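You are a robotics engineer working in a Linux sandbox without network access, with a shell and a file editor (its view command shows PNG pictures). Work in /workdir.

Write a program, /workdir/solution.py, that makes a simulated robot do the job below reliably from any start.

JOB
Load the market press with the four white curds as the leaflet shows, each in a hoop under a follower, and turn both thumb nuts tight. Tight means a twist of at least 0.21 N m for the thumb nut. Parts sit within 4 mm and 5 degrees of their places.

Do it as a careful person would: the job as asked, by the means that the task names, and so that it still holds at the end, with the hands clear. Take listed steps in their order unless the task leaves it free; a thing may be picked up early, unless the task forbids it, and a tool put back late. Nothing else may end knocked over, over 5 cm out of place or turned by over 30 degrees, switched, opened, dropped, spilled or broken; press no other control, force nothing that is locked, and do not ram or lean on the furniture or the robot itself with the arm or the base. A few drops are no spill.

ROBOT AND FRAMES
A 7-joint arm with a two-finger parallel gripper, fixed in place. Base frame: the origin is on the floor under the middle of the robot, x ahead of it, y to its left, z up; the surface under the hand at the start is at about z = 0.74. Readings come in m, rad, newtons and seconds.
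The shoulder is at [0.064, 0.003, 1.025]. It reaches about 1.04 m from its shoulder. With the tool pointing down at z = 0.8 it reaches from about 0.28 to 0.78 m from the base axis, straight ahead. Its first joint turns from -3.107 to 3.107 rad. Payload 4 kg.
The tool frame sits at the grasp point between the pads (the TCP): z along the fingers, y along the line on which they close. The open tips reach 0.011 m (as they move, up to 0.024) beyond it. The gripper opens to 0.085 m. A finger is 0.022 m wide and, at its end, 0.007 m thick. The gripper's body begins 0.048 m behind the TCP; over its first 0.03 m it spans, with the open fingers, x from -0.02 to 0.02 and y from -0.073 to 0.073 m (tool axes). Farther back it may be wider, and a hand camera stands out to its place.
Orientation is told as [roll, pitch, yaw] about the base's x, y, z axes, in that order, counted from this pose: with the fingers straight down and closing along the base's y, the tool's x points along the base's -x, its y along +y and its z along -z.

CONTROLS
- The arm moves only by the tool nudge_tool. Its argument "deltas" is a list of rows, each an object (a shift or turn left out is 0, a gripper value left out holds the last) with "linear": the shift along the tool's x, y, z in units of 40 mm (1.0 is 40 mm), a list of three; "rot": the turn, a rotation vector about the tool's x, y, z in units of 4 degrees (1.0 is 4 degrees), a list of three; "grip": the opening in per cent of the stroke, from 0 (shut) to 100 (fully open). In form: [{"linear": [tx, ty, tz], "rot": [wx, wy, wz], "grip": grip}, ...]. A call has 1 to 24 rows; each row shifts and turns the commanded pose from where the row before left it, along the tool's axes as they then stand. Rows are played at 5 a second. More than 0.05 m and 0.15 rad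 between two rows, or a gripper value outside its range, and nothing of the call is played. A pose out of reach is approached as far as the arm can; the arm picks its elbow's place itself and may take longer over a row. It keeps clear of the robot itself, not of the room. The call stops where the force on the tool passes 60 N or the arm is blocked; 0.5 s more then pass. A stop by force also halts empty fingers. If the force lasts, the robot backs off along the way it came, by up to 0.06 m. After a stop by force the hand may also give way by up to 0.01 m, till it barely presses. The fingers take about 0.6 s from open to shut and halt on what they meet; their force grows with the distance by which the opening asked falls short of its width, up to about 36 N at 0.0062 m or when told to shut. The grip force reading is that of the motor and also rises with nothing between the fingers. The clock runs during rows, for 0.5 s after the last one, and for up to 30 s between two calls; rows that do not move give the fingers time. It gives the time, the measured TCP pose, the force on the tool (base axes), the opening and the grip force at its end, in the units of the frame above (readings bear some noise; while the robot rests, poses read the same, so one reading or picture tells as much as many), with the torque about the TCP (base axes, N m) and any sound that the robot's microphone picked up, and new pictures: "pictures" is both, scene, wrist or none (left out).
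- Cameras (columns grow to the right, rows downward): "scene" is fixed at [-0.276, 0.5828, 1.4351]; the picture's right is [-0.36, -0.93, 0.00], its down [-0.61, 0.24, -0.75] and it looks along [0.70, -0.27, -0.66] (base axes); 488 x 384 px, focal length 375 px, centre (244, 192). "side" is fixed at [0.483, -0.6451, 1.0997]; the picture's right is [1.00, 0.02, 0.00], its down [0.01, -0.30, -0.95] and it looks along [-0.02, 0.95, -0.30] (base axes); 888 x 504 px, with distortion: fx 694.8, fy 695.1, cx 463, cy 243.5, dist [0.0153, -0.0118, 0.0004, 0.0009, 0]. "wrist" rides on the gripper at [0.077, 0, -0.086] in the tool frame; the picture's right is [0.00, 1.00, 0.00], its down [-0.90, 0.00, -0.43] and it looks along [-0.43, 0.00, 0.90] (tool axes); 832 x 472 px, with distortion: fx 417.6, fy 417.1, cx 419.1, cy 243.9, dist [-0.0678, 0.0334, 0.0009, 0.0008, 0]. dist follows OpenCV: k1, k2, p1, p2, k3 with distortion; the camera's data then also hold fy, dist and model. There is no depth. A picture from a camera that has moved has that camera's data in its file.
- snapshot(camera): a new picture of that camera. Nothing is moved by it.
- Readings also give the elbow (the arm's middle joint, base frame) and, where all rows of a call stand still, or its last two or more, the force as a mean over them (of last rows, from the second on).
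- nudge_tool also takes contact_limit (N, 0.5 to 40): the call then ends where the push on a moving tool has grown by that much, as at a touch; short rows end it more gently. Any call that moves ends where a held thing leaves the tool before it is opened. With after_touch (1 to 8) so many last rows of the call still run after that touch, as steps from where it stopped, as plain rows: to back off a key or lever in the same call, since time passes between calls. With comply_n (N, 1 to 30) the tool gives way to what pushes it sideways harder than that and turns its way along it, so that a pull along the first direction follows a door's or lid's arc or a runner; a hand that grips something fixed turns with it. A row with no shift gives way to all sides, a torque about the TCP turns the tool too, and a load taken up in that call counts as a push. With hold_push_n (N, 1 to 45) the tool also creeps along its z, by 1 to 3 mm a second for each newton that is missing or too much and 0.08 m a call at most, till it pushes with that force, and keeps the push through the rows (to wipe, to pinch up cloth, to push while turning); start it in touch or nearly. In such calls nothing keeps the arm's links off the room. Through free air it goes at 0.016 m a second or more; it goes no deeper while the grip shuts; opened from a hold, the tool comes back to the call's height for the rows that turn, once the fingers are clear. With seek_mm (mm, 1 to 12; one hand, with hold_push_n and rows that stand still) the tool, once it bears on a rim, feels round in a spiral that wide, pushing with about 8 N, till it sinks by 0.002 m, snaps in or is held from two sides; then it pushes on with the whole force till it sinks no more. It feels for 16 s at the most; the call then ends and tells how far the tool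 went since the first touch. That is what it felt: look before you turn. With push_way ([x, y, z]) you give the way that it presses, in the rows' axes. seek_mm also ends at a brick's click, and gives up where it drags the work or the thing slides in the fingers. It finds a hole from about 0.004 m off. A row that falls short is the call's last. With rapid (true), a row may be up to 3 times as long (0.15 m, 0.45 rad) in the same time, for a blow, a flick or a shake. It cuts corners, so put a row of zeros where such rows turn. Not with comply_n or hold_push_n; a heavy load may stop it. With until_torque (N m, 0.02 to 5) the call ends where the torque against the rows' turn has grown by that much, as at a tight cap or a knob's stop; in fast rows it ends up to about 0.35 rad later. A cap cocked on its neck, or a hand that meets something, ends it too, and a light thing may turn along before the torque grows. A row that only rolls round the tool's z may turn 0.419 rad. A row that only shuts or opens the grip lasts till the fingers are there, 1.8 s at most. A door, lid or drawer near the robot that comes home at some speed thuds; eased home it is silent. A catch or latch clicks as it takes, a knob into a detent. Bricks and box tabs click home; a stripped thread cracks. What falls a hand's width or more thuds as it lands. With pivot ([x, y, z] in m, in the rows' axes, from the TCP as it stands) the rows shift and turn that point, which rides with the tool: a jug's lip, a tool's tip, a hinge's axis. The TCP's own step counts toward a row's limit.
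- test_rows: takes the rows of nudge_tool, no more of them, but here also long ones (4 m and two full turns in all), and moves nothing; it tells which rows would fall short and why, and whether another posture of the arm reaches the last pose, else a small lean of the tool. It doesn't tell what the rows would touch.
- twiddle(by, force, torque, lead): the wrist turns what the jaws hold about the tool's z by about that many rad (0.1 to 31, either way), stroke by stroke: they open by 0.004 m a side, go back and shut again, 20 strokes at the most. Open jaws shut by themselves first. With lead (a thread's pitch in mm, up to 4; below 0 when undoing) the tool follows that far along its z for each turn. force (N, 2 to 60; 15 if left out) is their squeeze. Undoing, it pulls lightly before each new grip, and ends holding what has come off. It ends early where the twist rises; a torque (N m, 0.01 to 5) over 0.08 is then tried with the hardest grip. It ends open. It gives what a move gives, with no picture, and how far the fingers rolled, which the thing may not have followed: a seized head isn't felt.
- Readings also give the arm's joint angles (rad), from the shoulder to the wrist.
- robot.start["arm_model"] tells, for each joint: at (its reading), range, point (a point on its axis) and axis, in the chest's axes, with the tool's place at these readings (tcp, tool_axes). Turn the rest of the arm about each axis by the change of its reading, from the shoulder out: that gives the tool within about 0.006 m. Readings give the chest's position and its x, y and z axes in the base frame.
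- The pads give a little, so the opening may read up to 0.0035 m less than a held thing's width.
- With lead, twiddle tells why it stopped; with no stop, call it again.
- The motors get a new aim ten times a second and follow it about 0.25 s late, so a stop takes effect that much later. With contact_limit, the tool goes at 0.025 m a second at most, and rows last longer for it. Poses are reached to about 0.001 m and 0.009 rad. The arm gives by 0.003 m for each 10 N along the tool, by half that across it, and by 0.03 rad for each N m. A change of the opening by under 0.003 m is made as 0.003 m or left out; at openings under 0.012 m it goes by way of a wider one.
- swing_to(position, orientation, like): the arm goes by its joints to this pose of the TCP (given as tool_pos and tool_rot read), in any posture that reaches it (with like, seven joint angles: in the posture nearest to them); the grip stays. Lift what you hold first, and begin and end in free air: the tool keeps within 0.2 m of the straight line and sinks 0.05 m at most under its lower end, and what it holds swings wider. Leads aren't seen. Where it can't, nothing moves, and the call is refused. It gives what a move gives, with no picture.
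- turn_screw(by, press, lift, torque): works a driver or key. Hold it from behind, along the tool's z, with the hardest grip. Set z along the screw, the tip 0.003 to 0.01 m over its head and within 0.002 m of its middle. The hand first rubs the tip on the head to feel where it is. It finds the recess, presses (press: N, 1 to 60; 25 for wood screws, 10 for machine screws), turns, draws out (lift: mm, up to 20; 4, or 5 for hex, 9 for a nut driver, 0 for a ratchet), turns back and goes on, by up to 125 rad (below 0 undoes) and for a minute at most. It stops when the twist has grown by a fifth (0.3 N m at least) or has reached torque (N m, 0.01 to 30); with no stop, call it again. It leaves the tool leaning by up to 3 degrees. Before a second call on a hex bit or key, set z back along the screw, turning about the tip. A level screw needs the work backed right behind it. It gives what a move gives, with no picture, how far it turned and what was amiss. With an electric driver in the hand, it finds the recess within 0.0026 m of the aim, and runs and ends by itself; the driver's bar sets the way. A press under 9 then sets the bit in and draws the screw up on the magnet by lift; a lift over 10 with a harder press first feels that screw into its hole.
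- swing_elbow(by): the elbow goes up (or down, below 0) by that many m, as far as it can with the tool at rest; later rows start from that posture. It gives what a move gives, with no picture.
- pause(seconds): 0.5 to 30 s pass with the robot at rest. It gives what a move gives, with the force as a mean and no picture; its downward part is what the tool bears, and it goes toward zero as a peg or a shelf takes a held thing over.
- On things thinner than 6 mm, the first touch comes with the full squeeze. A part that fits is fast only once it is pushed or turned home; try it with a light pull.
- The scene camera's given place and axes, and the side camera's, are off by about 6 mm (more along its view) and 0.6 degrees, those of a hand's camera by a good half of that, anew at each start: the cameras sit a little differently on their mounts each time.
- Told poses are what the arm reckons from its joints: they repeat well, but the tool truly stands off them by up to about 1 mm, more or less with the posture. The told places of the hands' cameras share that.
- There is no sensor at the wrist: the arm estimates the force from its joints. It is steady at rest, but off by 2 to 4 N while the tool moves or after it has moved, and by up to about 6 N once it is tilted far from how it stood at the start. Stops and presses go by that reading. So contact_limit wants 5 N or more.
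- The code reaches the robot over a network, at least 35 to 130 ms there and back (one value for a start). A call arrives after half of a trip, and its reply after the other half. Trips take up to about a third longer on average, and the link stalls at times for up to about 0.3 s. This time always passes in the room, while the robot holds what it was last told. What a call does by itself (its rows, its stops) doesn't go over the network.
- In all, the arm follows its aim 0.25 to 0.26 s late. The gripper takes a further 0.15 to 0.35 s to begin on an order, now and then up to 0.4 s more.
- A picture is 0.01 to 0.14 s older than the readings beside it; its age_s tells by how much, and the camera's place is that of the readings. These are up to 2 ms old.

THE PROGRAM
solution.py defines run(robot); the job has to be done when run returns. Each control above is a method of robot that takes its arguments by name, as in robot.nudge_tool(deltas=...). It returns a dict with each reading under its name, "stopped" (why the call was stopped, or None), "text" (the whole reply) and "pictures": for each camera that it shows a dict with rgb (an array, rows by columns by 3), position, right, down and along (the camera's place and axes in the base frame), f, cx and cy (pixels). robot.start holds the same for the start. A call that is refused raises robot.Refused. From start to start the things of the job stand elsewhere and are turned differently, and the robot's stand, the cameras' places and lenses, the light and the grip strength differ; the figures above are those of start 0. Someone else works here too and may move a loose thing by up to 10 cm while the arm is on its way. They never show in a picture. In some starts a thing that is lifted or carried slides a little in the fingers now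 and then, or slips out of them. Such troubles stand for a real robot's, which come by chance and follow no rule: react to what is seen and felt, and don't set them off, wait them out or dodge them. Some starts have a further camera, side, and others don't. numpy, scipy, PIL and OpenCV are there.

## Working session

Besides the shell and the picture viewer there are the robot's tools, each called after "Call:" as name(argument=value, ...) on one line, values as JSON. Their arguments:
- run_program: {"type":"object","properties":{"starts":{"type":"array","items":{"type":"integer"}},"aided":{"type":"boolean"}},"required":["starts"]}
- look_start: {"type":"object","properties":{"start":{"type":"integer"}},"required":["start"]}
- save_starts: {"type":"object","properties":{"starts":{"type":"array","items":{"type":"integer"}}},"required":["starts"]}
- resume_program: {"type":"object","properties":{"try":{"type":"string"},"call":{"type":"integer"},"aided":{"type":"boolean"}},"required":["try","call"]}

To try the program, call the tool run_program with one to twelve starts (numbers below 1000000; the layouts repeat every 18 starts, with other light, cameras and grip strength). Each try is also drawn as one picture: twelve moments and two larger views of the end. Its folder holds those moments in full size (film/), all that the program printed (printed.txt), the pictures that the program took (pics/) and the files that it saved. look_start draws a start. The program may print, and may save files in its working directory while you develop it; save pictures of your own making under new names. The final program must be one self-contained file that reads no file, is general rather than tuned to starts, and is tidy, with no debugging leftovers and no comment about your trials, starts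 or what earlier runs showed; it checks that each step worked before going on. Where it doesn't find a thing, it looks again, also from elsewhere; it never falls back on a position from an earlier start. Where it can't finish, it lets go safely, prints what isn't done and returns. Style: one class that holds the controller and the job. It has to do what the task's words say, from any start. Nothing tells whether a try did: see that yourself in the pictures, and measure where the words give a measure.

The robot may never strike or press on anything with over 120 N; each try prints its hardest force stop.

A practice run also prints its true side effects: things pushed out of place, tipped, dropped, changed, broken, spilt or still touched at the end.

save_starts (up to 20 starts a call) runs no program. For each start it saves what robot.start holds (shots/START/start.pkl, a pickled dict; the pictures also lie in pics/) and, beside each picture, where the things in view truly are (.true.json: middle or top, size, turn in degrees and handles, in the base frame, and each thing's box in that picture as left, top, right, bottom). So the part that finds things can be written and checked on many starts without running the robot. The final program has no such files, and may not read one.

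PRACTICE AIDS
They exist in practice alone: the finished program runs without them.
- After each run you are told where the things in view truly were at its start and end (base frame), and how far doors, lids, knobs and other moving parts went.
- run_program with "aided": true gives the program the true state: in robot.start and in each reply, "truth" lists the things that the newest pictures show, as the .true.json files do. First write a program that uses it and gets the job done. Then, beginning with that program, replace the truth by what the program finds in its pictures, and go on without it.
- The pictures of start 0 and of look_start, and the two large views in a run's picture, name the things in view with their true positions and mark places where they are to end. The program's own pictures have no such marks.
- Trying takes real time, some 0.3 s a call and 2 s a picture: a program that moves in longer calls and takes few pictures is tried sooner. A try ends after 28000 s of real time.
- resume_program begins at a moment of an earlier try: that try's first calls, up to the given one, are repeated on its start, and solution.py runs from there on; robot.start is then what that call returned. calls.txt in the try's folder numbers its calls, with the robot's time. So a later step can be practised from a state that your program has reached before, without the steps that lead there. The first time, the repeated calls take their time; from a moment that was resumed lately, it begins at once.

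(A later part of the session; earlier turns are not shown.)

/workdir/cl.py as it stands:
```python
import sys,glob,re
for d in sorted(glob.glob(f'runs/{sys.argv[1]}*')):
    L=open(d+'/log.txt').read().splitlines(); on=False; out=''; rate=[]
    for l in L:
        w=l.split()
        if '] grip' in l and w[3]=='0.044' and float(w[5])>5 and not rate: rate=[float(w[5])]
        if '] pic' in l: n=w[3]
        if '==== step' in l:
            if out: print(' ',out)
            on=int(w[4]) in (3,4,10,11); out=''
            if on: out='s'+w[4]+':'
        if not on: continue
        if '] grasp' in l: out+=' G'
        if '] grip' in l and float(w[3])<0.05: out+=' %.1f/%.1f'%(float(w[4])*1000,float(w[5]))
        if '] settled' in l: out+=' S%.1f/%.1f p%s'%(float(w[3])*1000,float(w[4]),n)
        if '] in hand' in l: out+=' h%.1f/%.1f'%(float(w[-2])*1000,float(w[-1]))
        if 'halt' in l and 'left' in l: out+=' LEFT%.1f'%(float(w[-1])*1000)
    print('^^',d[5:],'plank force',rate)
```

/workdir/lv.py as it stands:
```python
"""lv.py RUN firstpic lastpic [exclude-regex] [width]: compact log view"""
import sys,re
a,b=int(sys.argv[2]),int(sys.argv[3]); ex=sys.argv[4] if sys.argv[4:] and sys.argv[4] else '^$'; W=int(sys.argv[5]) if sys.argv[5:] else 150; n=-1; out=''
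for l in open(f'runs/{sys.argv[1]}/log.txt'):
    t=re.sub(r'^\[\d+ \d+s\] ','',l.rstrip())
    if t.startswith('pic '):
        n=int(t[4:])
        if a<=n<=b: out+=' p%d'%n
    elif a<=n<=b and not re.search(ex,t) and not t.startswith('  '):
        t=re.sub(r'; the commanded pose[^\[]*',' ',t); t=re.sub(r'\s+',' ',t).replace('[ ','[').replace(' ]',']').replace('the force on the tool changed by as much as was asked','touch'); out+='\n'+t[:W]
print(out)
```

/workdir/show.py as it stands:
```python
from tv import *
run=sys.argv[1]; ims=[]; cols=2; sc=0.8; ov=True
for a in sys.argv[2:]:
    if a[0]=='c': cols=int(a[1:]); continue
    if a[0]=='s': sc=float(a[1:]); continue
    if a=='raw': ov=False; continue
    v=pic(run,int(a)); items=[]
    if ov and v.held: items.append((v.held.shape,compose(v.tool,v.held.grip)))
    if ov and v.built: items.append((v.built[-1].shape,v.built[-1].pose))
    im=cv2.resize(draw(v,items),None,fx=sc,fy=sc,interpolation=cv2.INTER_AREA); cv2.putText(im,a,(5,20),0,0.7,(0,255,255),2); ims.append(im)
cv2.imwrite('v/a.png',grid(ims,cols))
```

Call:
run_program(starts=[59,62,54,56,66,69,71,33,35,63,57,68])

```text
start 59: the program ran to its end; ended at 1666 s after 1230 calls; force stops 0; side effects: none; picture: runs/026_start59/film.png
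truly, at the start (base frame, m): press stand middle [0.365, 0.404, 0.85], turned -132.0 degrees; drain plank middle [0.621, 0.122, 0.76], turned 49.0 degrees; cheese hoop middle [0.143, 0.712, 0.777], turned 91.0 degrees; white curd middle [0.404, 0.106, 0.766], turned -178.0 degrees; wooden follower middle [0.332, 0.576, 0.765], turned 130.0 degrees; cheese hoop middle [0.048, 0.657, 0.774], turned 179.0 degrees; white curd middle [0.534, 0.131, 0.769], turned -114.0 degrees; wooden follower middle [0.227, 0.509, 0.765], turned -44.0 degrees; drain plank middle [0.705, 0.091, 0.76], turned -128.0 degrees; cheese hoop middle [0.278, 0.659, 0.773], turned 172.0 degrees; white curd middle [0.558, 0.236, 0.769], turned 26.0 degrees; wooden follower middle [0.191, 0.444, 0.765], turned 166.0 degrees; cheese hoop middle [0.164, 0.57, 0.777], turned -44.0 degrees; white curd middle [0.631, 0.292, 0.769], turned 79.0 degrees; wooden follower middle [0.116, 0.492, 0.765], turned -150.0 degrees; pressing bar middle [0.054, 0.457, 0.76], turned -44.0 degrees
truly, at the end (base frame, m): press stand middle [0.369, 0.407, 0.85], turned -132.0 degrees; drain plank middle [0.371, 0.406, 0.847], turned -132.0 degrees; cheese hoop middle [0.397, 0.435, 0.792], turned -57.0 degrees; white curd middle [0.398, 0.439, 0.875], turned -25.0 degrees; wooden follower middle [0.4, 0.44, 0.909], turned 122.0 degrees; cheese hoop middle [0.342, 0.375, 0.878], turned -110.0 degrees; white curd middle [0.342, 0.376, 0.876], turned -76.0 degrees; wooden follower middle [0.337, 0.372, 0.822], turned -106.0 degrees; drain plank middle [0.368, 0.408, 0.759], turned -132.0 degrees; cheese hoop middle [0.399, 0.439, 0.878], turned -169.0 degrees; white curd middle [0.396, 0.436, 0.788], turned 83.0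 degrees; wooden follower middle [0.341, 0.375, 0.909], turned 157.0 degrees; cheese hoop middle [0.339, 0.375, 0.793], turned -129.0 degrees; white curd middle [0.34, 0.376, 0.788], turned 55.0 degrees; wooden follower middle [0.397, 0.433, 0.822], turned -145.0 degrees; pressing bar middle [0.369, 0.406, 0.934], turned -131.0 degrees
Trying again: the follower slipped in the fingers.
Trying again: the follower slipped out of the fingers.
Trying again: the thumb nut slipped in the fingers.
Trying again: the thumb nut slipped out of the fingers.
The press is loaded and both thumb nuts are tight.

start 62: the program ran to its end; ended at 1642 s after 1168 calls; force stops 0; side effects: none; picture: runs/026_start62/film.png
truly, at the start (base frame, m): press stand middle [0.454, 0.308, 0.85], turned 43.0 degrees; drain plank middle [0.684, 0.037, 0.76], turned 45.0 degrees; cheese hoop middle [0.266, 0.647, 0.777], turned 27.0 degrees; white curd middle [0.478, 0.006, 0.764], turned 63.0 degrees; wooden follower middle [0.359, 0.509, 0.765], turned 38.0 degrees; cheese hoop middle [0.152, 0.601, 0.777], turned 93.0 degrees; white curd middle [0.588, 0.078, 0.769], turned -45.0 degrees; wooden follower middle [0.32, 0.402, 0.762], turned -149.0 degrees; drain plank middle [0.812, 0.038, 0.76], turned 47.0 degrees; cheese hoop middle [0.292, 0.56, 0.777], turned -49.0 degrees; white curd middle [0.63, 0.204, 0.765], turned 58.0 degrees; wooden follower middle [0.219, 0.381, 0.765], turned -49.0 degrees; cheese hoop middle [0.227, 0.504, 0.777], turned -49.0 degrees; white curd middle [0.704, 0.247, 0.765], turned -105.0 degrees; wooden follower middle [0.15, 0.445, 0.765], turned 42.0 degrees; pressing bar middle [0.107, 0.401, 0.76], turned -49.0 degrees
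truly, at the end (base frame, m): press stand middle [0.455, 0.308, 0.85], turned 43.0 degrees; drain plank middle [0.455, 0.309, 0.759], turned -137.0 degrees; cheese hoop middle [0.484, 0.339, 0.877], turned -38.0 degrees; white curd middle [0.484, 0.34, 0.875], turned 62.0 degrees; wooden follower middle [0.421, 0.279, 0.822], turned -20.0 degrees; cheese hoop middle [0.423, 0.281, 0.878], turned -27.0 degrees; white curd middle [0.421, 0.281, 0.788], turned 26.0 degrees; wooden follower middle [0.484, 0.339, 0.909], turned 164.0 degrees; drain plank middle [0.454, 0.309, 0.847], turned 43.0 degrees; cheese hoop middle [0.422, 0.28, 0.791], turned -114.0 degrees; white curd middle [0.483, 0.337, 0.788], turned 107.0 degrees; wooden follower middle [0.483, 0.335, 0.822], turned -38.0 degrees; cheese hoop middle [0.484, 0.336, 0.791], turned 50.0 degrees; white curd middle [0.424, 0.282, 0.876], turned 147.0 degrees; wooden follower middle [0.424, 0.282, 0.909], turned -4.0 degrees; pressing bar middle [0.454, 0.308, 0.934], turned -137.0 degrees
Trying again: the arm did not get through (stopped in row 3: the held thing left the tool; the commanded pose is now the measured one).
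The press is loaded and both thumb nuts are tight.

start 54: the program ran to its end; ended at 489 s after 282 calls; force stops 0; side effects: none; picture: runs/026_start54/film.png
truly, at the start (base frame, m): press stand middle [0.432, 0.246, 0.85], turned 142.0 degrees; drain plank middle [0.684, 0.037, 0.76], turned 45.0 degrees; cheese hoop middle [0.245, 0.637, 0.777], turned -50.0 degrees; white curd middle [0.546, -0.007, 0.769], turned -132.0 degrees; wooden follower middle [0.37, 0.47, 0.765], turned 17.0 degrees; cheese hoop middle [0.169, 0.567, 0.777], turned -47.0 degrees; white curd middle [0.52, 0.055, 0.769], turned 143.0 degrees; wooden follower middle [0.289, 0.439, 0.765], turned -47.0 degrees; drain plank middle [0.745, -0.024, 0.76], turned 45.0 degrees; cheese hoop middle [0.347, 0.583, 0.774], turned 95.0 degrees; white curd middle [0.628, 0.098, 0.769], turned -101.0 degrees; wooden follower middle [0.242, 0.369, 0.765], turned -132.0 degrees; cheese hoop middle [0.214, 0.501, 0.777], turned -120.0 degrees; white curd middle [0.645, 0.217, 0.765], turned -20.0 degrees; wooden follower middle [0.166, 0.444, 0.765], turned -47.0 degrees; pressing bar middle [0.113, 0.395, 0.76], turned -47.0 degrees
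truly, at the end (base frame, m): press stand middle [0.407, 0.269, 0.85], turned 131.0 degrees; drain plank middle [0.499, 0.4, 0.75], turned 120.0 degrees; cheese hoop middle [0.245, 0.637, 0.777], turned -50.0 degrees; white curd middle [0.546, -0.007, 0.769], turned -132.0 degrees; wooden follower middle [0.37, 0.47, 0.765], turned 17.0 degrees; cheese hoop middle [0.169, 0.567, 0.777], turned -47.0 degrees; white curd middle [0.52, 0.055, 0.769], turned 144.0 degrees; wooden follower middle [0.289, 0.439, 0.765], turned -47.0 degrees; drain plank middle [0.408, 0.264, 0.942], turned -48.0 degrees; cheese hoop middle [0.347, 0.583, 0.774], turned 95.0 degrees; white curd middle [0.628, 0.098, 0.769], turned -101.0 degrees; wooden follower middle [0.242, 0.369, 0.765], turned -132.0 degrees; cheese hoop middle [0.214, 0.501, 0.777], turned -120.0 degrees; white curd middle [0.645, 0.217, 0.765], turned -20.0 degrees; wooden follower middle [0.166, 0.444, 0.765], turned -47.0 degrees; pressing bar middle [0.113, 0.395, 0.76], turned -47.0 degrees
Trying again: the plank caught on its way down.
Trying again: the plank slipped in the fingers.
Trying again: the plank slipped out of the fingers.
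Trying again: the stand had to be sought anew.
Trying again: the plank had to be set down for a new hold.
Trying again: the plank had to be set down for a new hold.
Trying again: the plank had to be set down for a new hold.
Trying again: the plank had to be set down for a new hold.
Trying again: the plank had to be set down for a new hold.
Stopped: the plank had to be set down for a new hold. Not done: put in a plank, put in a hoop, put in a hoop, put in a curd, put in a curd, put in a follower, put in a follower, put in a plank, put in a hoop, put in a hoop, put in a curd, put in a curd, put in a follower, put in a follower, put in a bar, put in a thumb nut, put in a thumb nut, tighten the thumb nuts.

start 56: the program ran to its end; ended at 1639 s after 1122 calls; force stops 0; side effects: none; picture: runs/026_start56/film.png
truly, at the start (base frame, m): press stand middle [0.493, -0.011, 0.85], turned -26.0 degrees; drain plank middle [0.443, -0.339, 0.76], turned 1.0 degrees; cheese hoop middle [0.581, 0.386, 0.777], turned 117.0 degrees; white curd middle [0.324, -0.245, 0.769], turned -89.0 degrees; wooden follower middle [0.607, 0.165, 0.762], turned -83.0 degrees; cheese hoop middle [0.488, 0.354, 0.777], turned -96.0 degrees; white curd middle [0.402, -0.243, 0.769], turned -89.0 degrees; wooden follower middle [0.525, 0.167, 0.765], turned -79.0 degrees; drain plank middle [0.446, -0.426, 0.76], turned 1.0 degrees; cheese hoop middle [0.565, 0.258, 0.777], turned -96.0 degrees; white curd middle [0.474, -0.265, 0.769], turned -49.0 degrees; wooden follower middle [0.386, 0.187, 0.765], turned -96.0 degrees; cheese hoop middle [0.48, 0.267, 0.777], turned -96.0 degrees; white curd middle [0.587, -0.22, 0.769], turned -33.0 degrees; wooden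 follower middle [0.378, 0.262, 0.765], turned 100.0 degrees; pressing bar middle [0.322, 0.282, 0.76], turned -96.0 degrees
truly, at the end (base frame, m): press stand middle [0.493, -0.011, 0.85], turned -26.0 degrees; drain plank middle [0.494, -0.011, 0.759], turned -26.0 degrees; cheese hoop middle [0.455, 0.008, 0.878], turned 90.0 degrees; white curd middle [0.532, -0.03, 0.876], turned -61.0 degrees; wooden follower middle [0.532, -0.029, 0.91], turned -80.0 degrees; cheese hoop middle [0.531, -0.029, 0.79], turned -32.0 degrees; white curd middle [0.456, 0.007, 0.876], turned -46.0 degrees; wooden follower middle [0.531, -0.029, 0.822], turned -86.0 degrees; drain plank middle [0.493, -0.011, 0.847], turned -26.0 degrees; cheese hoop middle [0.457, 0.008, 0.79], turned -103.0 degrees; white curd middle [0.457, 0.009, 0.788], turned -5.0 degrees; wooden follower middle [0.457, 0.009, 0.822], turned -132.0 degrees; cheese hoop middle [0.53, -0.029, 0.878], turned -135.0 degrees; white curd middle [0.53, -0.029, 0.788], turned 3.0 degrees; wooden follower middle [0.456, 0.009, 0.91], turned 83.0 degrees; pressing bar middle [0.493, -0.011, 0.935], turned 153.0 degrees
Trying again: the hoop slipped in the fingers.
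Trying again: the hoop slipped out of the fingers.
Trying again: the thumb nut had to be set down for a new hold.
The press is loaded and both thumb nuts are tight.

start 66: the program ran to its end; ended at 1565 s after 1124 calls; force stops 0; side effects: none; picture: runs/026_start66/film.png
truly, at the start (base frame, m): press stand middle [0.526, -0.137, 0.85], turned 61.0 degrees; drain plank middle [0.452, -0.462, 0.76], turned -3.0 degrees; cheese hoop middle [0.562, 0.265, 0.777], turned -91.0 degrees; white curd middle [0.354, -0.319, 0.769], turned -82.0 degrees; wooden follower middle [0.528, 0.09, 0.765], turned -91.0 degrees; cheese hoop middle [0.476, 0.267, 0.777], turned -91.0 degrees; white curd middle [0.388, -0.388, 0.769], turned 169.0 degrees; wooden follower middle [0.455, 0.099, 0.765], turned -122.0 degrees; drain plank middle [0.496, -0.539, 0.76], turned -3.0 degrees; cheese hoop middle [0.59, 0.174, 0.777], turned 128.0 degrees; white curd middle [0.502, -0.353, 0.769], turned 156.0 degrees; wooden follower middle [0.387, 0.092, 0.765], turned -91.0 degrees; cheese hoop middle [0.474, 0.179, 0.777], turned -91.0 degrees; white curd middle [0.574, -0.371, 0.769], turned -93.0 degrees; wooden follower middle [0.388, 0.18, 0.765], turned -91.0 degrees; pressing bar middle [0.316, 0.181, 0.76], turned -91.0 degrees
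truly, at the end (base frame, m): press stand middle [0.525, -0.137, 0.85], turned 61.0 degrees; drain plank middle [0.526, -0.137, 0.759], turned -118.0 degrees; cheese hoop middle [0.506, -0.173, 0.878], turned -115.0 degrees; white curd middle [0.508, -0.172, 0.875], turned -32.0 degrees; wooden follower middle [0.506, -0.173, 0.822], turned -90.0 degrees; cheese hoop middle [0.506, -0.174, 0.79], turned -100.0 degrees; white curd middle [0.507, -0.173, 0.788], turned 139.0 degrees; wooden follower middle [0.545, -0.101, 0.822], turned -129.0 degrees; drain plank middle [0.526, -0.136, 0.846], turned 62.0 degrees; cheese hoop middle [0.546, -0.1, 0.79], turned 32.0 degrees; white curd middle [0.545, -0.1, 0.788], turned -144.0 degrees; wooden follower middle [0.544, -0.099, 0.909], turned -109.0 degrees; cheese hoop middle [0.545, -0.099, 0.877], turned -95.0 degrees; white curd middle [0.544, -0.098, 0.875], turned -54.0 degrees; wooden follower middle [0.507, -0.172, 0.909], turned -119.0 degrees; pressing bar middle [0.524, -0.136, 0.934], turned -119.0 degrees
Trying again: the curd slipped in the fingers.
The press is loaded and both thumb nuts are tight.

start 69: the program ran to its end; ended at 1837 s after 1182 calls; force stops 0; side effects: qp curd0 on the floor; picture: runs/026_start69/film.png
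truly, at the start (base frame, m): press stand middle [0.413, 0.289, 0.85], turned 150.0 degrees; drain plank middle [0.684, 0.108, 0.76], turned 45.0 degrees; cheese hoop middle [0.257, 0.705, 0.777], turned -54.0 degrees; white curd middle [0.488, 0.072, 0.765], turned 55.0 degrees; wooden follower middle [0.367, 0.563, 0.765], turned -46.0 degrees; cheese hoop middle [0.183, 0.63, 0.777], turned -46.0 degrees; white curd middle [0.602, 0.158, 0.769], turned 36.0 degrees; wooden follower middle [0.324, 0.494, 0.765], turned -107.0 degrees; drain plank middle [0.795, 0.089, 0.76], turned 50.0 degrees; cheese hoop middle [0.32, 0.636, 0.777], turned 5.0 degrees; white curd middle [0.652, 0.215, 0.769], turned 39.0 degrees; wooden follower middle [0.237, 0.454, 0.765], turned -25.0 degrees; cheese hoop middle [0.244, 0.567, 0.777], turned -46.0 degrees; white curd middle [0.684, 0.323, 0.766], turned -20.0 degrees; wooden follower middle [0.182, 0.507, 0.765], turned -46.0 degrees; pressing bar middle [0.13, 0.457, 0.76], turned -46.0 degrees
truly, at the end (base frame, m): press stand middle [0.413, 0.289, 0.85], turned 150.0 degrees; drain plank middle [0.413, 0.289, 0.759], turned -30.0 degrees; cheese hoop middle [0.377, 0.31, 0.878], turned -26.0 degrees; white curd middle [0.253, -0.259, 0.023], turned -33.0 degrees; wooden follower middle [0.449, 0.269, 0.822], turned -107.0 degrees; cheese hoop middle [0.449, 0.269, 0.79], turned -19.0 degrees; white curd middle [0.378, 0.309, 0.788], turned 24.0 degrees; wooden follower middle [0.486, 0.35, 0.755], turned -125.0 degrees; drain plank middle [0.413, 0.289, 0.847], turned -30.0 degrees; cheese hoop middle [0.45, 0.269, 0.878], turned -66.0 degrees; white curd middle [0.449, 0.269, 0.788], turned 28.0 degrees; wooden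 follower middle [0.237, 0.454, 0.765], turned -25.0 degrees; cheese hoop middle [0.377, 0.31, 0.79], turned -97.0 degrees; white curd middle [0.45, 0.269, 0.876], turned 102.0 degrees; wooden follower middle [0.378, 0.31, 0.822], turned -132.0 degrees; pressing bar middle [0.13, 0.457, 0.76], turned -46.0 degrees
Trying again: the plank is not between the fingers.
Trying again: the follower slipped in the fingers.
Trying again: the follower slipped out of the fingers.
Trying again: the plank slipped in the fingers.
Trying again: the plank slipped out of the fingers.
Trying again: the curd slipped out of the fingers.
Trying again: the curd slipped in the fingers.
Trying again: the curd slipped out of the fingers.
Trying again: no curd was found.
Trying again: the arm did not get through (out of reach).
Trying again: no curd was found.
Trying again: the arm did not get through (out of reach).
Trying again: no curd was found.
Trying again: the arm did not get through (out of reach).
Trying again: no curd was found.
Trying again: no curd was found.
Trying again: no curd was found.
Stopped: no curd was found. Not done: put in a curd, put in a follower, put in a follower, put in a bar, put in a thumb nut, put in a thumb nut, tighten the thumb nuts.

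start 71: the program ran to its end; ended at 1490 s after 1065 calls; force stops 0; side effects: none; picture: runs/026_start71/film.png
truly, at the start (base frame, m): press stand middle [0.468, 0.406, 0.85], turned -92.0 degrees; drain plank middle [0.689, 0.191, 0.76], turned 45.0 degrees; cheese hoop middle [0.256, 0.822, 0.777], turned -84.0 degrees; white curd middle [0.587, 0.251, 0.769], turned 43.0 degrees; wooden follower middle [0.366, 0.662, 0.765], turned -54.0 degrees; cheese hoop middle [0.191, 0.736, 0.777], turned -42.0 degrees; white curd middle [0.568, 0.082, 0.765], turned -126.0 degrees; wooden follower middle [0.321, 0.617, 0.765], turned -42.0 degrees; drain plank middle [0.777, 0.12, 0.76], turned -119.0 degrees; cheese hoop middle [0.314, 0.74, 0.777], turned -42.0 degrees; white curd middle [0.649, 0.287, 0.769], turned -45.0 degrees; wooden follower middle [0.263, 0.554, 0.765], turned -42.0 degrees; cheese hoop middle [0.256, 0.677, 0.777], turned -42.0 degrees; white curd middle [0.51, 0.174, 0.769], turned 88.0 degrees; wooden follower middle [0.198, 0.613, 0.765], turned -42.0 degrees; pressing bar middle [0.149, 0.56, 0.76], turned -42.0 degrees
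truly, at the end (base frame, m): press stand middle [0.468, 0.406, 0.85], turned -92.0 degrees; drain plank middle [0.468, 0.406, 0.759], turned 88.0 degrees; cheese hoop middle [0.468, 0.448, 0.878], turned -117.0 degrees; white curd middle [0.467, 0.367, 0.876], turned 51.0 degrees; wooden follower middle [0.468, 0.448, 0.91], turned -66.0 degrees; cheese hoop middle [0.471, 0.448, 0.79], turned 76.0 degrees; white curd middle [0.467, 0.449, 0.876], turned -140.0 degrees; wooden follower middle [0.47, 0.448, 0.822], turned -66.0 degrees; drain plank middle [0.468, 0.406, 0.847], turned -91.0 degrees; cheese hoop middle [0.467, 0.365, 0.878], turned -144.0 degrees; white curd middle [0.47, 0.448, 0.788], turned 51.0 degrees; wooden follower middle [0.468, 0.364, 0.822], turned -64.0 degrees; cheese hoop middle [0.467, 0.365, 0.79], turned -174.0 degrees; white curd middle [0.466, 0.364, 0.788], turned 117.0 degrees; wooden follower middle [0.467, 0.366, 0.91], turned -90.0 degrees; pressing bar middle [0.467, 0.405, 0.935], turned -91.0 degrees
The press is loaded and both thumb nuts are tight.

start 33: the program ran to its end; ended at 1529 s after 1124 calls; force stops 0; side effects: none; picture: runs/026_start33/film.png
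truly, at the start (base frame, m): press stand middle [0.413, 0.289, 0.85], turned 150.0 degrees; drain plank middle [0.684, 0.108, 0.76], turned 45.0 degrees; cheese hoop middle [0.257, 0.705, 0.777], turned -54.0 degrees; white curd middle [0.488, 0.072, 0.765], turned 55.0 degrees; wooden follower middle [0.367, 0.563, 0.765], turned -46.0 degrees; cheese hoop middle [0.183, 0.63, 0.777], turned -46.0 degrees; white curd middle [0.602, 0.158, 0.769], turned 36.0 degrees; wooden follower middle [0.324, 0.494, 0.765], turned -107.0 degrees; drain plank middle [0.795, 0.089, 0.76], turned 50.0 degrees; cheese hoop middle [0.32, 0.636, 0.777], turned 5.0 degrees; white curd middle [0.652, 0.215, 0.769], turned 39.0 degrees; wooden follower middle [0.237, 0.454, 0.765], turned -25.0 degrees; cheese hoop middle [0.244, 0.567, 0.777], turned -46.0 degrees; white curd middle [0.684, 0.323, 0.766], turned -20.0 degrees; wooden follower middle [0.182, 0.507, 0.765], turned -46.0 degrees; pressing bar middle [0.13, 0.457, 0.76], turned -46.0 degrees
truly, at the end (base frame, m): press stand middle [0.413, 0.289, 0.85], turned 150.0 degrees; drain plank middle [0.414, 0.29, 0.759], turned -30.0 degrees; cheese hoop middle [0.377, 0.311, 0.878], turned -24.0 degrees; white curd middle [0.45, 0.27, 0.876], turned 25.0 degrees; wooden follower middle [0.379, 0.311, 0.822], turned -15.0 degrees; cheese hoop middle [0.451, 0.269, 0.79], turned -26.0 degrees; white curd middle [0.377, 0.311, 0.788], turned 27.0 degrees; wooden follower middle [0.451, 0.269, 0.822], turned -156.0 degrees; drain plank middle [0.413, 0.29, 0.847], turned -29.0 degrees; cheese hoop middle [0.451, 0.27, 0.878], turned -66.0 degrees; white curd middle [0.45, 0.269, 0.788], turned 29.0 degrees; wooden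 follower middle [0.376, 0.31, 0.91], turned -64.0 degrees; cheese hoop middle [0.378, 0.311, 0.79], turned -96.0 degrees; white curd middle [0.376, 0.311, 0.876], turned 93.0 degrees; wooden follower middle [0.45, 0.27, 0.91], turned -107.0 degrees; pressing bar middle [0.413, 0.29, 0.935], turned 151.0 degrees
Trying again: the thumb nut caught on its way down.
The press is loaded and both thumb nuts are tight.

start 35: the program ran to its end; ended at 1724 s after 1241 calls; force stops 0; side effects: none; picture: runs/026_start35/film.png
truly, at the start (base frame, m): press stand middle [0.468, 0.406, 0.85], turned -92.0 degrees; drain plank middle [0.689, 0.191, 0.76], turned 45.0 degrees; cheese hoop middle [0.256, 0.822, 0.777], turned -84.0 degrees; white curd middle [0.587, 0.251, 0.769], turned 43.0 degrees; wooden follower middle [0.366, 0.662, 0.765], turned -54.0 degrees; cheese hoop middle [0.191, 0.736, 0.777], turned -42.0 degrees; white curd middle [0.568, 0.082, 0.765], turned -126.0 degrees; wooden follower middle [0.321, 0.617, 0.765], turned -42.0 degrees; drain plank middle [0.777, 0.12, 0.76], turned -119.0 degrees; cheese hoop middle [0.314, 0.74, 0.777], turned -42.0 degrees; white curd middle [0.649, 0.287, 0.769], turned -45.0 degrees; wooden follower middle [0.263, 0.554, 0.765], turned -42.0 degrees; cheese hoop middle [0.256, 0.677, 0.777], turned -42.0 degrees; white curd middle [0.51, 0.174, 0.769], turned 88.0 degrees; wooden follower middle [0.198, 0.613, 0.765], turned -42.0 degrees; pressing bar middle [0.149, 0.56, 0.76], turned -42.0 degrees
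truly, at the end (base frame, m): press stand middle [0.468, 0.406, 0.85], turned -92.0 degrees; drain plank middle [0.468, 0.406, 0.759], turned 88.0 degrees; cheese hoop middle [0.47, 0.448, 0.878], turned -104.0 degrees; white curd middle [0.47, 0.447, 0.788], turned 59.0 degrees; wooden follower middle [0.469, 0.449, 0.91], turned -75.0 degrees; cheese hoop middle [0.47, 0.448, 0.79], turned -26.0 degrees; white curd middle [0.469, 0.449, 0.876], turned -128.0 degrees; wooden follower middle [0.47, 0.449, 0.822], turned -65.0 degrees; drain plank middle [0.468, 0.406, 0.847], turned -92.0 degrees; cheese hoop middle [0.467, 0.365, 0.878], turned -114.0 degrees; white curd middle [0.466, 0.365, 0.875], turned -28.0 degrees; wooden follower middle [0.467, 0.367, 0.822], turned -58.0 degrees; cheese hoop middle [0.467, 0.365, 0.79], turned -175.0 degrees; white curd middle [0.466, 0.365, 0.788], turned 116.0 degrees; wooden follower middle [0.467, 0.365, 0.909], turned -96.0 degrees; pressing bar middle [0.468, 0.406, 0.934], turned -92.0 degrees
Trying again: the plank slipped in the fingers.
Trying again: the plank slipped out of the fingers.
Trying again: the curd slipped in the fingers.
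Trying again: the curd slipped in the fingers.
Trying again: the follower slipped in the fingers.
Trying again: the follower slipped out of the fingers.
Trying again: the thumb nut slipped in the fingers.
Trying again: the thumb nut slipped out of the fingers.
The press is loaded and both thumb nuts are tight.

start 63: the program ran to its end; ended at 1557 s after 1116 calls; force stops 0; side effects: none; picture: runs/026_start63/film.png
truly, at the start (base frame, m): press stand middle [0.536, -0.034, 0.85], turned 85.0 degrees; drain plank middle [0.452, -0.361, 0.76], turned 5.0 degrees; cheese hoop middle [0.598, 0.425, 0.777], turned 163.0 degrees; white curd middle [0.309, -0.274, 0.769], turned -118.0 degrees; wooden follower middle [0.583, 0.168, 0.765], turned 105.0 degrees; cheese hoop middle [0.499, 0.384, 0.777], turned -89.0 degrees; white curd middle [0.405, -0.267, 0.769], turned -85.0 degrees; wooden follower middle [0.501, 0.208, 0.765], turned -89.0 degrees; drain plank middle [0.533, -0.481, 0.759], turned -10.0 degrees; cheese hoop middle [0.586, 0.297, 0.777], turned -89.0 degrees; white curd middle [0.489, -0.234, 0.769], turned 108.0 degrees; wooden follower middle [0.415, 0.207, 0.765], turned -89.0 degrees; cheese hoop middle [0.5, 0.296, 0.777], turned -89.0 degrees; white curd middle [0.591, -0.241, 0.769], turned -94.0 degrees; wooden follower middle [0.414, 0.295, 0.765], turned -89.0 degrees; pressing bar middle [0.322, 0.228, 0.759], turned 102.0 degrees
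truly, at the end (base frame, m): press stand middle [0.536, -0.034, 0.85], turned 85.0 degrees; drain plank middle [0.537, -0.033, 0.759], turned -94.0 degrees; cheese hoop middle [0.532, -0.075, 0.878], turned 168.0 degrees; white curd middle [0.533, -0.075, 0.876], turned -104.0 degrees; wooden follower middle [0.532, -0.075, 0.91], turned 49.0 degrees; cheese hoop middle [0.54, 0.008, 0.79], turned -171.0 degrees; white curd middle [0.541, 0.007, 0.788], turned 82.0 degrees; wooden follower middle [0.539, 0.01, 0.91], turned -84.0 degrees; drain plank middle [0.536, -0.034, 0.847], turned 86.0 degrees; cheese hoop middle [0.533, -0.075, 0.79], turned -83.0 degrees; white curd middle [0.533, -0.074, 0.788], turned 86.0 degrees; wooden follower middle [0.533, -0.075, 0.822], turned -174.0 degrees; cheese hoop middle [0.539, 0.009, 0.878], turned -63.0 degrees; white curd middle [0.538, 0.01, 0.876], turned -48.0 degrees; wooden follower middle [0.54, 0.008, 0.822], turned -84.0 degrees; pressing bar middle [0.536, -0.034, 0.935], turned 85.0 degrees
Trying again: the plank is not where it was.
The press is loaded and both thumb nuts are tight.

start 57: the program ran to its end; ended at 1557 s after 1147 calls; force stops 0; side effects: none; picture: runs/026_start57/film.png
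truly, at the start (base frame, m): press stand middle [0.461, -0.074, 0.85], turned -61.0 degrees; drain plank middle [0.544, -0.401, 0.76], turned -176.0 degrees; cheese hoop middle [0.519, 0.349, 0.777], turned -147.0 degrees; white curd middle [0.313, -0.277, 0.769], turned -26.0 degrees; wooden follower middle [0.57, 0.127, 0.762], turned 40.0 degrees; cheese hoop middle [0.434, 0.323, 0.777], turned -90.0 degrees; white curd middle [0.297, -0.401, 0.769], turned 143.0 degrees; wooden follower middle [0.255, 0.376, 0.761], turned -169.0 degrees; drain plank middle [0.426, -0.483, 0.76], turned 5.0 degrees; cheese hoop middle [0.572, 0.242, 0.774], turned 78.0 degrees; white curd middle [0.402, -0.306, 0.769], turned 8.0 degrees; wooden follower middle [0.367, 0.139, 0.765], turned 156.0 degrees; cheese hoop middle [0.434, 0.235, 0.777], turned -90.0 degrees; white curd middle [0.573, -0.304, 0.766], turned -27.0 degrees; wooden follower middle [0.348, 0.235, 0.765], turned -90.0 degrees; pressing bar middle [0.251, 0.174, 0.758], turned 100.0 degrees
truly, at the end (base frame, m): press stand middle [0.461, -0.074, 0.85], turned -60.0 degrees; drain plank middle [0.462, -0.075, 0.847], turned 120.0 degrees; cheese hoop middle [0.44, -0.039, 0.79], turned 161.0 degrees; white curd middle [0.44, -0.04, 0.788], turned 11.0 degrees; wooden follower middle [0.441, -0.038, 0.91], turned -23.0 degrees; cheese hoop middle [0.48, -0.112, 0.79], turned -53.0 degrees; white curd middle [0.48, -0.112, 0.788], turned -177.0 degrees; wooden follower middle [0.482, -0.11, 0.909], turned 70.0 degrees; drain plank middle [0.46, -0.075, 0.759], turned -61.0 degrees; cheese hoop middle [0.441, -0.038, 0.878], turned 58.0 degrees; white curd middle [0.482, -0.11, 0.876], turned 39.0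 degrees; wooden follower middle [0.441, -0.04, 0.822], turned 116.0 degrees; cheese hoop middle [0.483, -0.111, 0.878], turned -150.0 degrees; white curd middle [0.441, -0.036, 0.876], turned -27.0 degrees; wooden follower middle [0.481, -0.111, 0.822], turned -49.0 degrees; pressing bar middle [0.46, -0.075, 0.934], turned -60.0 degrees
Trying again: the curd slipped in the fingers.
Trying again: the thumb nut slipped in the fingers.
Trying again: the thumb nut slipped out of the fingers.
The press is loaded and both thumb nuts are tight.

start 68: the program ran to its end; ended at 1302 s after 1016 calls; force stops 0; side effects: none; picture: runs/026_start68/film.png
truly, at the start (base frame, m): press stand middle [0.413, 0.021, 0.85], turned 58.0 degrees; drain plank middle [0.461, -0.293, 0.76], turned 0.0 degrees; cheese hoop middle [0.588, 0.466, 0.774], turned -62.0 degrees; white curd middle [0.344, -0.196, 0.769], turned -90.0 degrees; wooden follower middle [0.597, 0.21, 0.762], turned 159.0 degrees; cheese hoop middle [0.494, 0.424, 0.777], turned -151.0 degrees; white curd middle [0.297, -0.266, 0.765], turned 119.0 degrees; wooden follower middle [0.486, 0.261, 0.765], turned -57.0 degrees; drain plank middle [0.398, -0.397, 0.76], turned -15.0 degrees; cheese hoop middle [0.585, 0.353, 0.777], turned 13.0 degrees; white curd middle [0.485, -0.218, 0.769], turned 7.0 degrees; wooden follower middle [0.398, 0.228, 0.765], turned -73.0 degrees; cheese hoop middle [0.471, 0.344, 0.777], turned -88.0 degrees; white curd middle [0.558, -0.216, 0.769], turned -111.0 degrees; wooden follower middle [0.385, 0.34, 0.765], turned -88.0 degrees; pressing bar middle [0.313, 0.337, 0.76], turned -88.0 degrees
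truly, at the end (base frame, m): press stand middle [0.413, 0.021, 0.85], turned 58.0 degrees; drain plank middle [0.413, 0.022, 0.759], turned 58.0 degrees; cheese hoop middle [0.435, 0.057, 0.878], turned 23.0 degrees; white curd middle [0.391, -0.014, 0.876], turned -61.0 degrees; wooden follower middle [0.435, 0.057, 0.91], turned 137.0 degrees; cheese hoop middle [0.435, 0.056, 0.79], turned 83.0 degrees; white curd middle [0.435, 0.057, 0.876], turned 131.0 degrees; wooden follower middle [0.391, -0.014, 0.822], turned -69.0 degrees; drain plank middle [0.413, 0.021, 0.847], turned 58.0 degrees; cheese hoop middle [0.391, -0.015, 0.878], turned 3.0 degrees; white curd middle [0.39, -0.015, 0.788], turned 51.0 degrees; wooden follower middle [0.392, -0.015, 0.91], turned -105.0 degrees; cheese hoop middle [0.391, -0.014, 0.79], turned -120.0 degrees; white curd middle [0.434, 0.056, 0.788], turned -75.0 degrees; wooden follower middle [0.436, 0.056, 0.822], turned -128.0 degrees; pressing bar middle [0.413, 0.023, 0.935], turned -122.0 degrees
Trying again: the plank slipped in the fingers.
Trying again: the plank slipped out of the fingers.
Trying again: the hoop caught on its way down.
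Trying again: the hoop caught on its way down.
Trying again: the hoop had to be set down for a new hold.
Trying again: the thumb nut slipped in the fingers.
Trying again: the thumb nut slipped out of the fingers.
Trying again: the hand does not get at the thumb nut.
Trying again: the hand does not get at the thumb nut.
Trying again: the hand does not get at the thumb nut.
Trying again: the hand does not get at the thumb nut.
Trying again: the hand does not get at the thumb nut.
Trying again: the hand does not get at the thumb nut.
Trying again: the hand does not get at the thumb nut.
Trying again: the hand does not get at the thumb nut.
Trying again: the hand does not get at the thumb nut.
Stopped: the hand does not get at the thumb nut. Not done: put in a thumb nut, tighten the thumb nuts.
```

```bash
cd /workdir; python3 cl.py 026 | tail -15; python3 lv.py 026_start54 0 60 "XXX" 170
```

```text
^^ 026_start66 plank force [41.4]
  s3: G 45.6/0.0 43.3/1.3 S43.3/1.0 p62 h42.9/0.5 h43.3/1.0 h43.3/0.6 h43.3/0.7 h43.3/0.8
  s4: G 46.0/0.0 43.3/1.1 S43.3/1.2 p75 h43.3/0.9 h43.3/0.5 h43.3/1.1 h43.3/0.5 h43.3/1.0 S43.3/0.7 p82
  s10: G 46.0/0.1 43.3/1.0 S43.3/1.0 p171 h43.3/0.6 h43.3/0.6 h43.3/0.4 h43.3/0.3 h43.3/0.5 S43.3/0.6 p178
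  s11: G 46.4/0.0 43.7/1.0 S43.7/0.8 p184 h43.7/0.6 h43.7/1.1 h43.7/0.4 h43.7/0.2 h43.7/1.0 S43.7/0.7 p191
^^ 026_start68 plank force [42.9]
  s3: G 46.4/0.0 43.5/1.2 S43.5/1.0 p56 h43.5/0.7 h43.5/1.4 h43.5/0.6 h43.5/1.1 h43.5/0.5 S43.5/0.4 p63
  s4: G 46.4/0.0 44.1/1.4 S44.1/0.9 p69 h44.1/0.8 h44.1/0.9 h44.1/1.0 h44.1/0.7 h44.1/0.6
  s10: G 46.1/0.1 43.5/0.7 S43.5/0.9 p177 h43.2/0.2 S43.2/0.1 p179 G 46.1/0.3 43.5/0.7 S43.5/0.9 p193 LEFT43.2 h43.2/0.1 S43.2/0.1 p195 G 46.1/0.1 43.5/0.7 S43.5/1.0 p205 h43.5/0.7 h43.5/0.7 h43.5/0.7 h43.5/0.4 h43.5/0.8
^^ 026_start69 plank force [24.0]
  s3: G 46.4/0.0 43.5/1.4 S44.1/0.9 p50 h43.5/0.8 h43.5/0.0 h43.5/0.5 h43.5/0.1 h43.5/0.8
  s4: G 46.7/0.1 44.1/1.1 S44.1/0.7 p63 h44.1/0.8 h44.1/0.2 h44.1/0.9 h44.1/1.3 h44.1/0.5 S44.1/0.6 p70
  s10: G 46.1/0.2 43.2/1.2 S43.2/0.9 p141 h43.2/0.4 h43.2/0.6 h43.2/0.9 h43.2/0.2 h43.2/1.2
  s11: G 46.1/0.1 43.5/0.9 S43.5/1.0 p154 h43.5/0.6 h43.5/0.8 h43.5/0.3 h43.5/1.0 h43.5/0.5
^^ 026_start71 plank force [26.9]
 p0 p1 p2 p3 p4 p5 p6 p7
stand [-1.9 1.5 0.5] [0. -0. 2.1] 0.8
seen thumb nut [109 483 760] t0 1.01; thumb nut [107 544 760] t0 1.00; bar [114 395 760] t0 0.98; curd [547 -7 769] t0 0.97; curd [521 55 769] t0 0.97; hoop [215 501 779]
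==== step 0 real 98 p8 p9
seen curd [629 97 769] t0 0.99; plank [685 37 757] t0 0.95; plank [746 -25 757] t0 0.91
grasp plank 0.63 0.0087 0.07100000000000001 [-0.061 0.671 0.772 0.847 -0. 0.] [0.023 0. 0.016] [0. 0. 0.]
grip 0.071 0.0714 0.0 p10
close [0.2 -0.5 0.2] [0. 0. 0.] 0.93 1.0 p11
between [0.1 -0.1 -0.3] [-0.3 0.1 -0.] 0.98
grip 0.044 0.0562 20.6 p12
shut [-0.2 0.7 0.4] [-0.1 -0.6 0.2] 1.0 p13
in hand [-0. -0. 0.1] [-0. -0.1 -0.] 0.96 [22.733 0.744 16.049] 0.0562 20.1
release 0.23 0.0158 0.0007 [0.634 0.441 0.773 -1.293 -0.01 -0.006] p14 p15
in hand [0. 0. -0.1] [-0. 0.1 -0.] 0.98 [22.76 0.745 15.909] 0.0562 20.8
stand [-0.2 0.4 -0.7] [-0. 0. -0.6] 0.9
error [42.4 119.6 -57.5] [0.2 0. -0.7] p16
in hand [-0. -0. 0.1] [0.1 -0.1 -0.] 0.91 [22.719 0.7 16.026] 0.0562 20.9
stand [-0. 0. -0.] [-0. 0. 0.] 0.89
error [-0.4 0.3 -12.1] [-0.3 0.2 0.2] p17
in hand [-0. -0. 0.] [0.1 -0. 0.] 0.92 [22.708 0.68 16.055] 0.0562 21.0
stand [0. 0. -0.] [0. -0. -0.] 0.89
error [0.5 0.2 0.1] [0.1 0.2 -0.2]
halt stopped in row 8: touch [2.1 -1. 90.5] [0.1 -0.1 -0.1] [3.0, -1.3, -1.4] 0.0562
lowered False [2.1 -1. 189.8] [0.1 -0.1 -0.1] [3.0, -1.3, -1.4] p18
in hand [-0.6 -0.1 5.6] [0.1 -14.5 -0.3] 0.87 [22.122 0.553 21.669] 0.0562 21.0
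miss [2.269 -1.027 184.242]
MISHAP the plank caught on its way down p19
in hand [0.7 0. -0.3] [-0. -0.3 -0.] 0.97 [22.785 0.573 21.347] 0.0562 20.8
halt stopped in row 1: the held thing left the tool [-310.4 307.9 230.7] [-0.4 15.8 -83.1] [0.9, -0.1, -0.1] 0.0441
MISHAP the plank slipped in the fingers p20
in hand [0.1 -0.5 -8.2] [0. -6.5 -0.1] 0.26 [22.872 0.066 13.125] 0.0441 0.0
MISHAP the plank slipped out of the fingers p21 p22
placed [-1.6 0. 0.5] [0.3 -0.7 -1.1] 0.1
stray [-4.3 6.6 192.6] [-1.7 -0.4 1.5] 0.21 p23 p24 p25 p26
seen thumb nut [110 483 760] t0 0.99; hoop [170 567 777] t0 0.98; thumb nut [107 544 760] t0 0.97; hoop [214 501 777] t0 0.96; bar [114 395 760] t0 0.92; curd [547 -7 769 p27 p28 p29 p30
seen hoop [214 502 777] t0 1.00; hoop [246 638 777] t0 0.98; hoop [169 568 777] t0 0.96; hoop [348 584 774] t17 0.94; thumb nut [107 544 760] t0 0.93; follower [241 367 7 p31 p32
seen curd [628 97 769] t0 0.96; plank [684 37 757] t0 0.93
grasp plank 0.68 0.0044 0.08 [0.033 0.608 0.772 0.752 -0. 0.] [0.023 0. 0.016] [0. 0. 0.]
grip 0.08 0.08 0.1 p33
close [0.3 -0.3 0.2] [0. -0. 0.] 0.95 1.0 p34
between [0.3 -0.2 -0.2] [-0.3 0.1 -0.1] 1.0
grip 0.044 0.0562 20.7 p35
shut [-0.4 0.5 0.4] [0. -0.4 -0.3] 1.0 p36
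in hand [-0. 0. -0.] [0. -0. 0.] 0.97 [22.59 0.511 15.972] 0.0562 20.3
release 0.2 0.0165 0.0007 [0.634 0.441 0.772 -1.313 -0.008 -0.001] p37 p38
in hand [0. -0. -0.1] [-0. 0. -0.] 0.98 [22.6 0.502 15.901] 0.0562 20.9
stand [-5.5 8.1 0.2] [-0. -0. -2.] 0.22 p39 p40 p41 p42
sought [255.6 277.4 0.2] [-0. -0. -14.5] 0.41 0.18
MISHAP the stand had to be sought anew p43
in hand [-0.6 0.1 3.6] [0.1 -3.4 0.2] 0.94 [21.962 0.566 19.514] 0.0562 20.9
grip 0.068 0.0683 0.0
MISHAP the plank had to be set down for a new hold p44 p45
seen plank [532 339 747] t0 0.87
grasp plank 4.09 0.05 0.08 [0.66 0.572 0.762 -1.186 0. 0.] [0.023 0. 0.016] [0. 0. 0.]
grip 0.08 0.0803 0.0 p46
close [-0.5 0.1 -0.] [0. 0. 0.] 0.93 0.95 p47
between [-0.1 0. -0.2] [0.2 0.4 -0.] 0.88
grip 0.044 0.0562 21.2 p48
shut [-0.2 0.6 0.8] [-0.2 -0.6 -0.1] 0.9 p49
in hand [-0. -0. 0.] [0.1 -0. 0.] 0.87 [22.8 0.579 16.398] 0.0562 20.7
grip 0.068 0.0683 0.2
MISHAP the plank had to be set down for a new hold p50 p51
seen plank [520 349 747] t0 0.81
grasp plank 4.12 0.05 0.08 [0.688 0.575 0.762 -1.473 0. -0.] [0.023 0. 0.016] [0. 0. 0.]
grip 0.08 0.0803 0.2 p52
close [-0.3 0.2 0.] [0. 0. -0.] 0.85 0.95 p53
between [-0.3 0.3 -0.3] [0.4 0.3 -0.1] 0.91
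grip 0.044 0.0562 20.8 p54
shut [0.3 0.7 0.6] [-0.2 -0.3 0.2] 0.92 p55
in hand [-0. -0. 0.1] [0.1 -0. -0.] 0.91 [23.279 0.697 16.264] 0.0562 21.0
grip 0.068 0.0683 0.3
MISHAP the plank had to be set down for a new hold p56 p57
seen plank [511 370 747] t0 0.81
grasp plank 4.12 0.05 0.08 [0.726 0.581 0.762 -1.515 0. -0.] [0.023 0. 0.016] [0. 0. 0.]
grip 0.08 0.0803 0.0 p58
close [-0.4 0.2 0.] [0. 0. -0.] 0.82 0.83 p59
between [-0.3 -0.2 0.6] [-0.5 1. 0.] 0.96
grip 0.044 0.0562 20.7 p60
shut [-0.3 0.8 -0.7] [-1.1 -0.6 -0.1] 0.96
```

View /workdir/runs/026_start54/film.png

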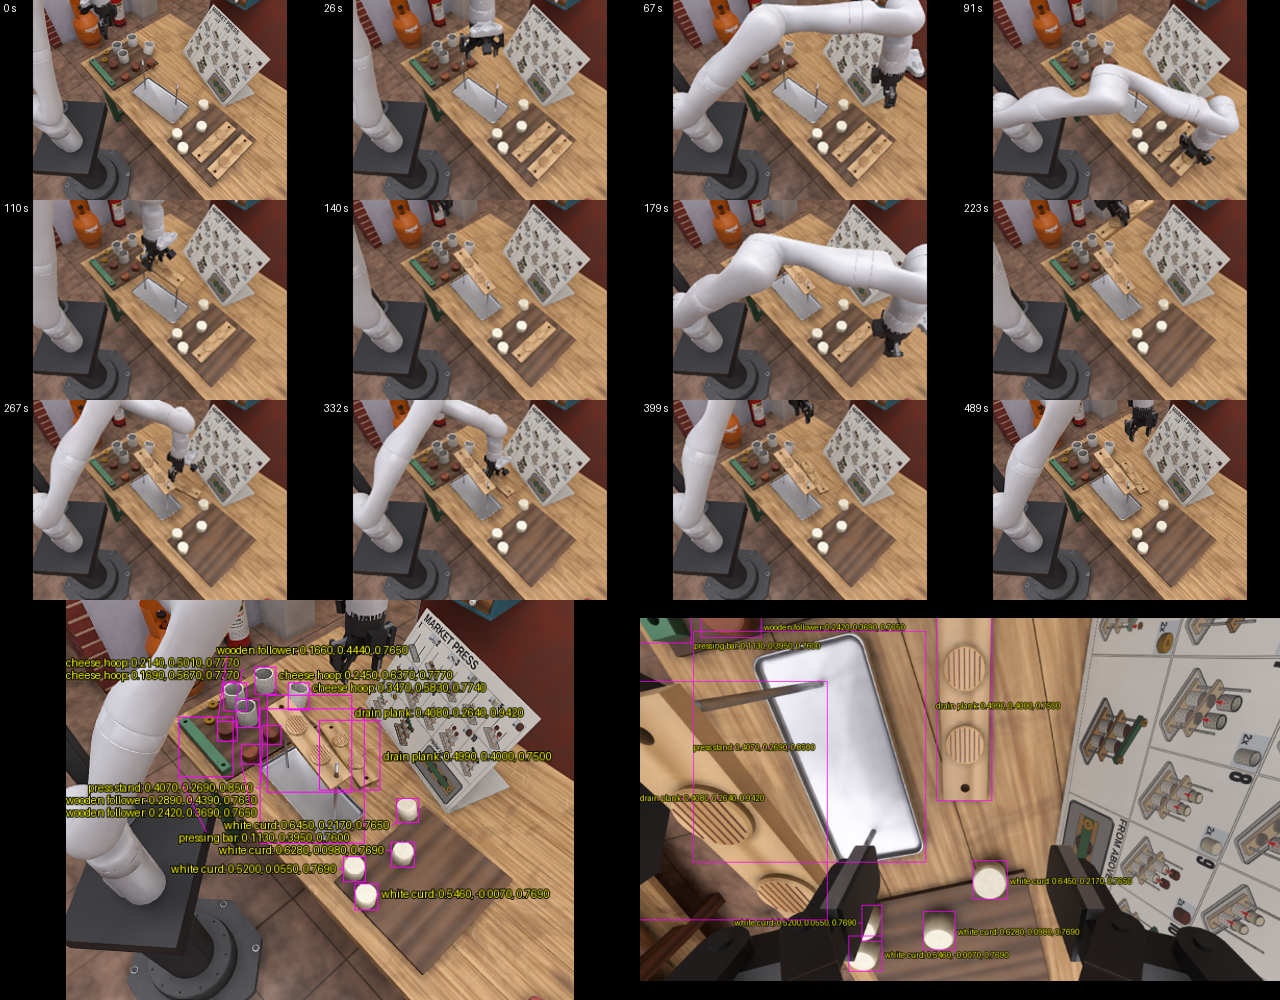

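```bash
cd /workdir && python3 show.py 026_start54 14 15 16 17 18 19 20 21 22 c3 s0.8; sed -n 36,60p runs/026_start54/calls.txt | cut -c1-260
```

```text
36 81.3 s pause
37 81.4 s snapshot
38 82.4 s nudge_tool
39 85.6 s nudge_tool
40 86.7 s pause
41 86.8 s snapshot
42 88.4 s nudge_tool
43 89.5 s pause
44 89.6 s snapshot
45 91.4 s nudge_tool
46 92.5 s pause
47 92.6 s snapshot
48 97.5 s nudge_tool
49 98.5 s pause
50 98.6 s snapshot
51 101.1 s nudge_tool
52 102.2 s pause
53 102.3 s snapshot
54 104.1 s nudge_tool
55 105.3 s nudge_tool
56 106.4 s pause
57 106.5 s snapshot
58 107.5 s nudge_tool
59 108.6 s pause
60 108.7 s snapshot
```

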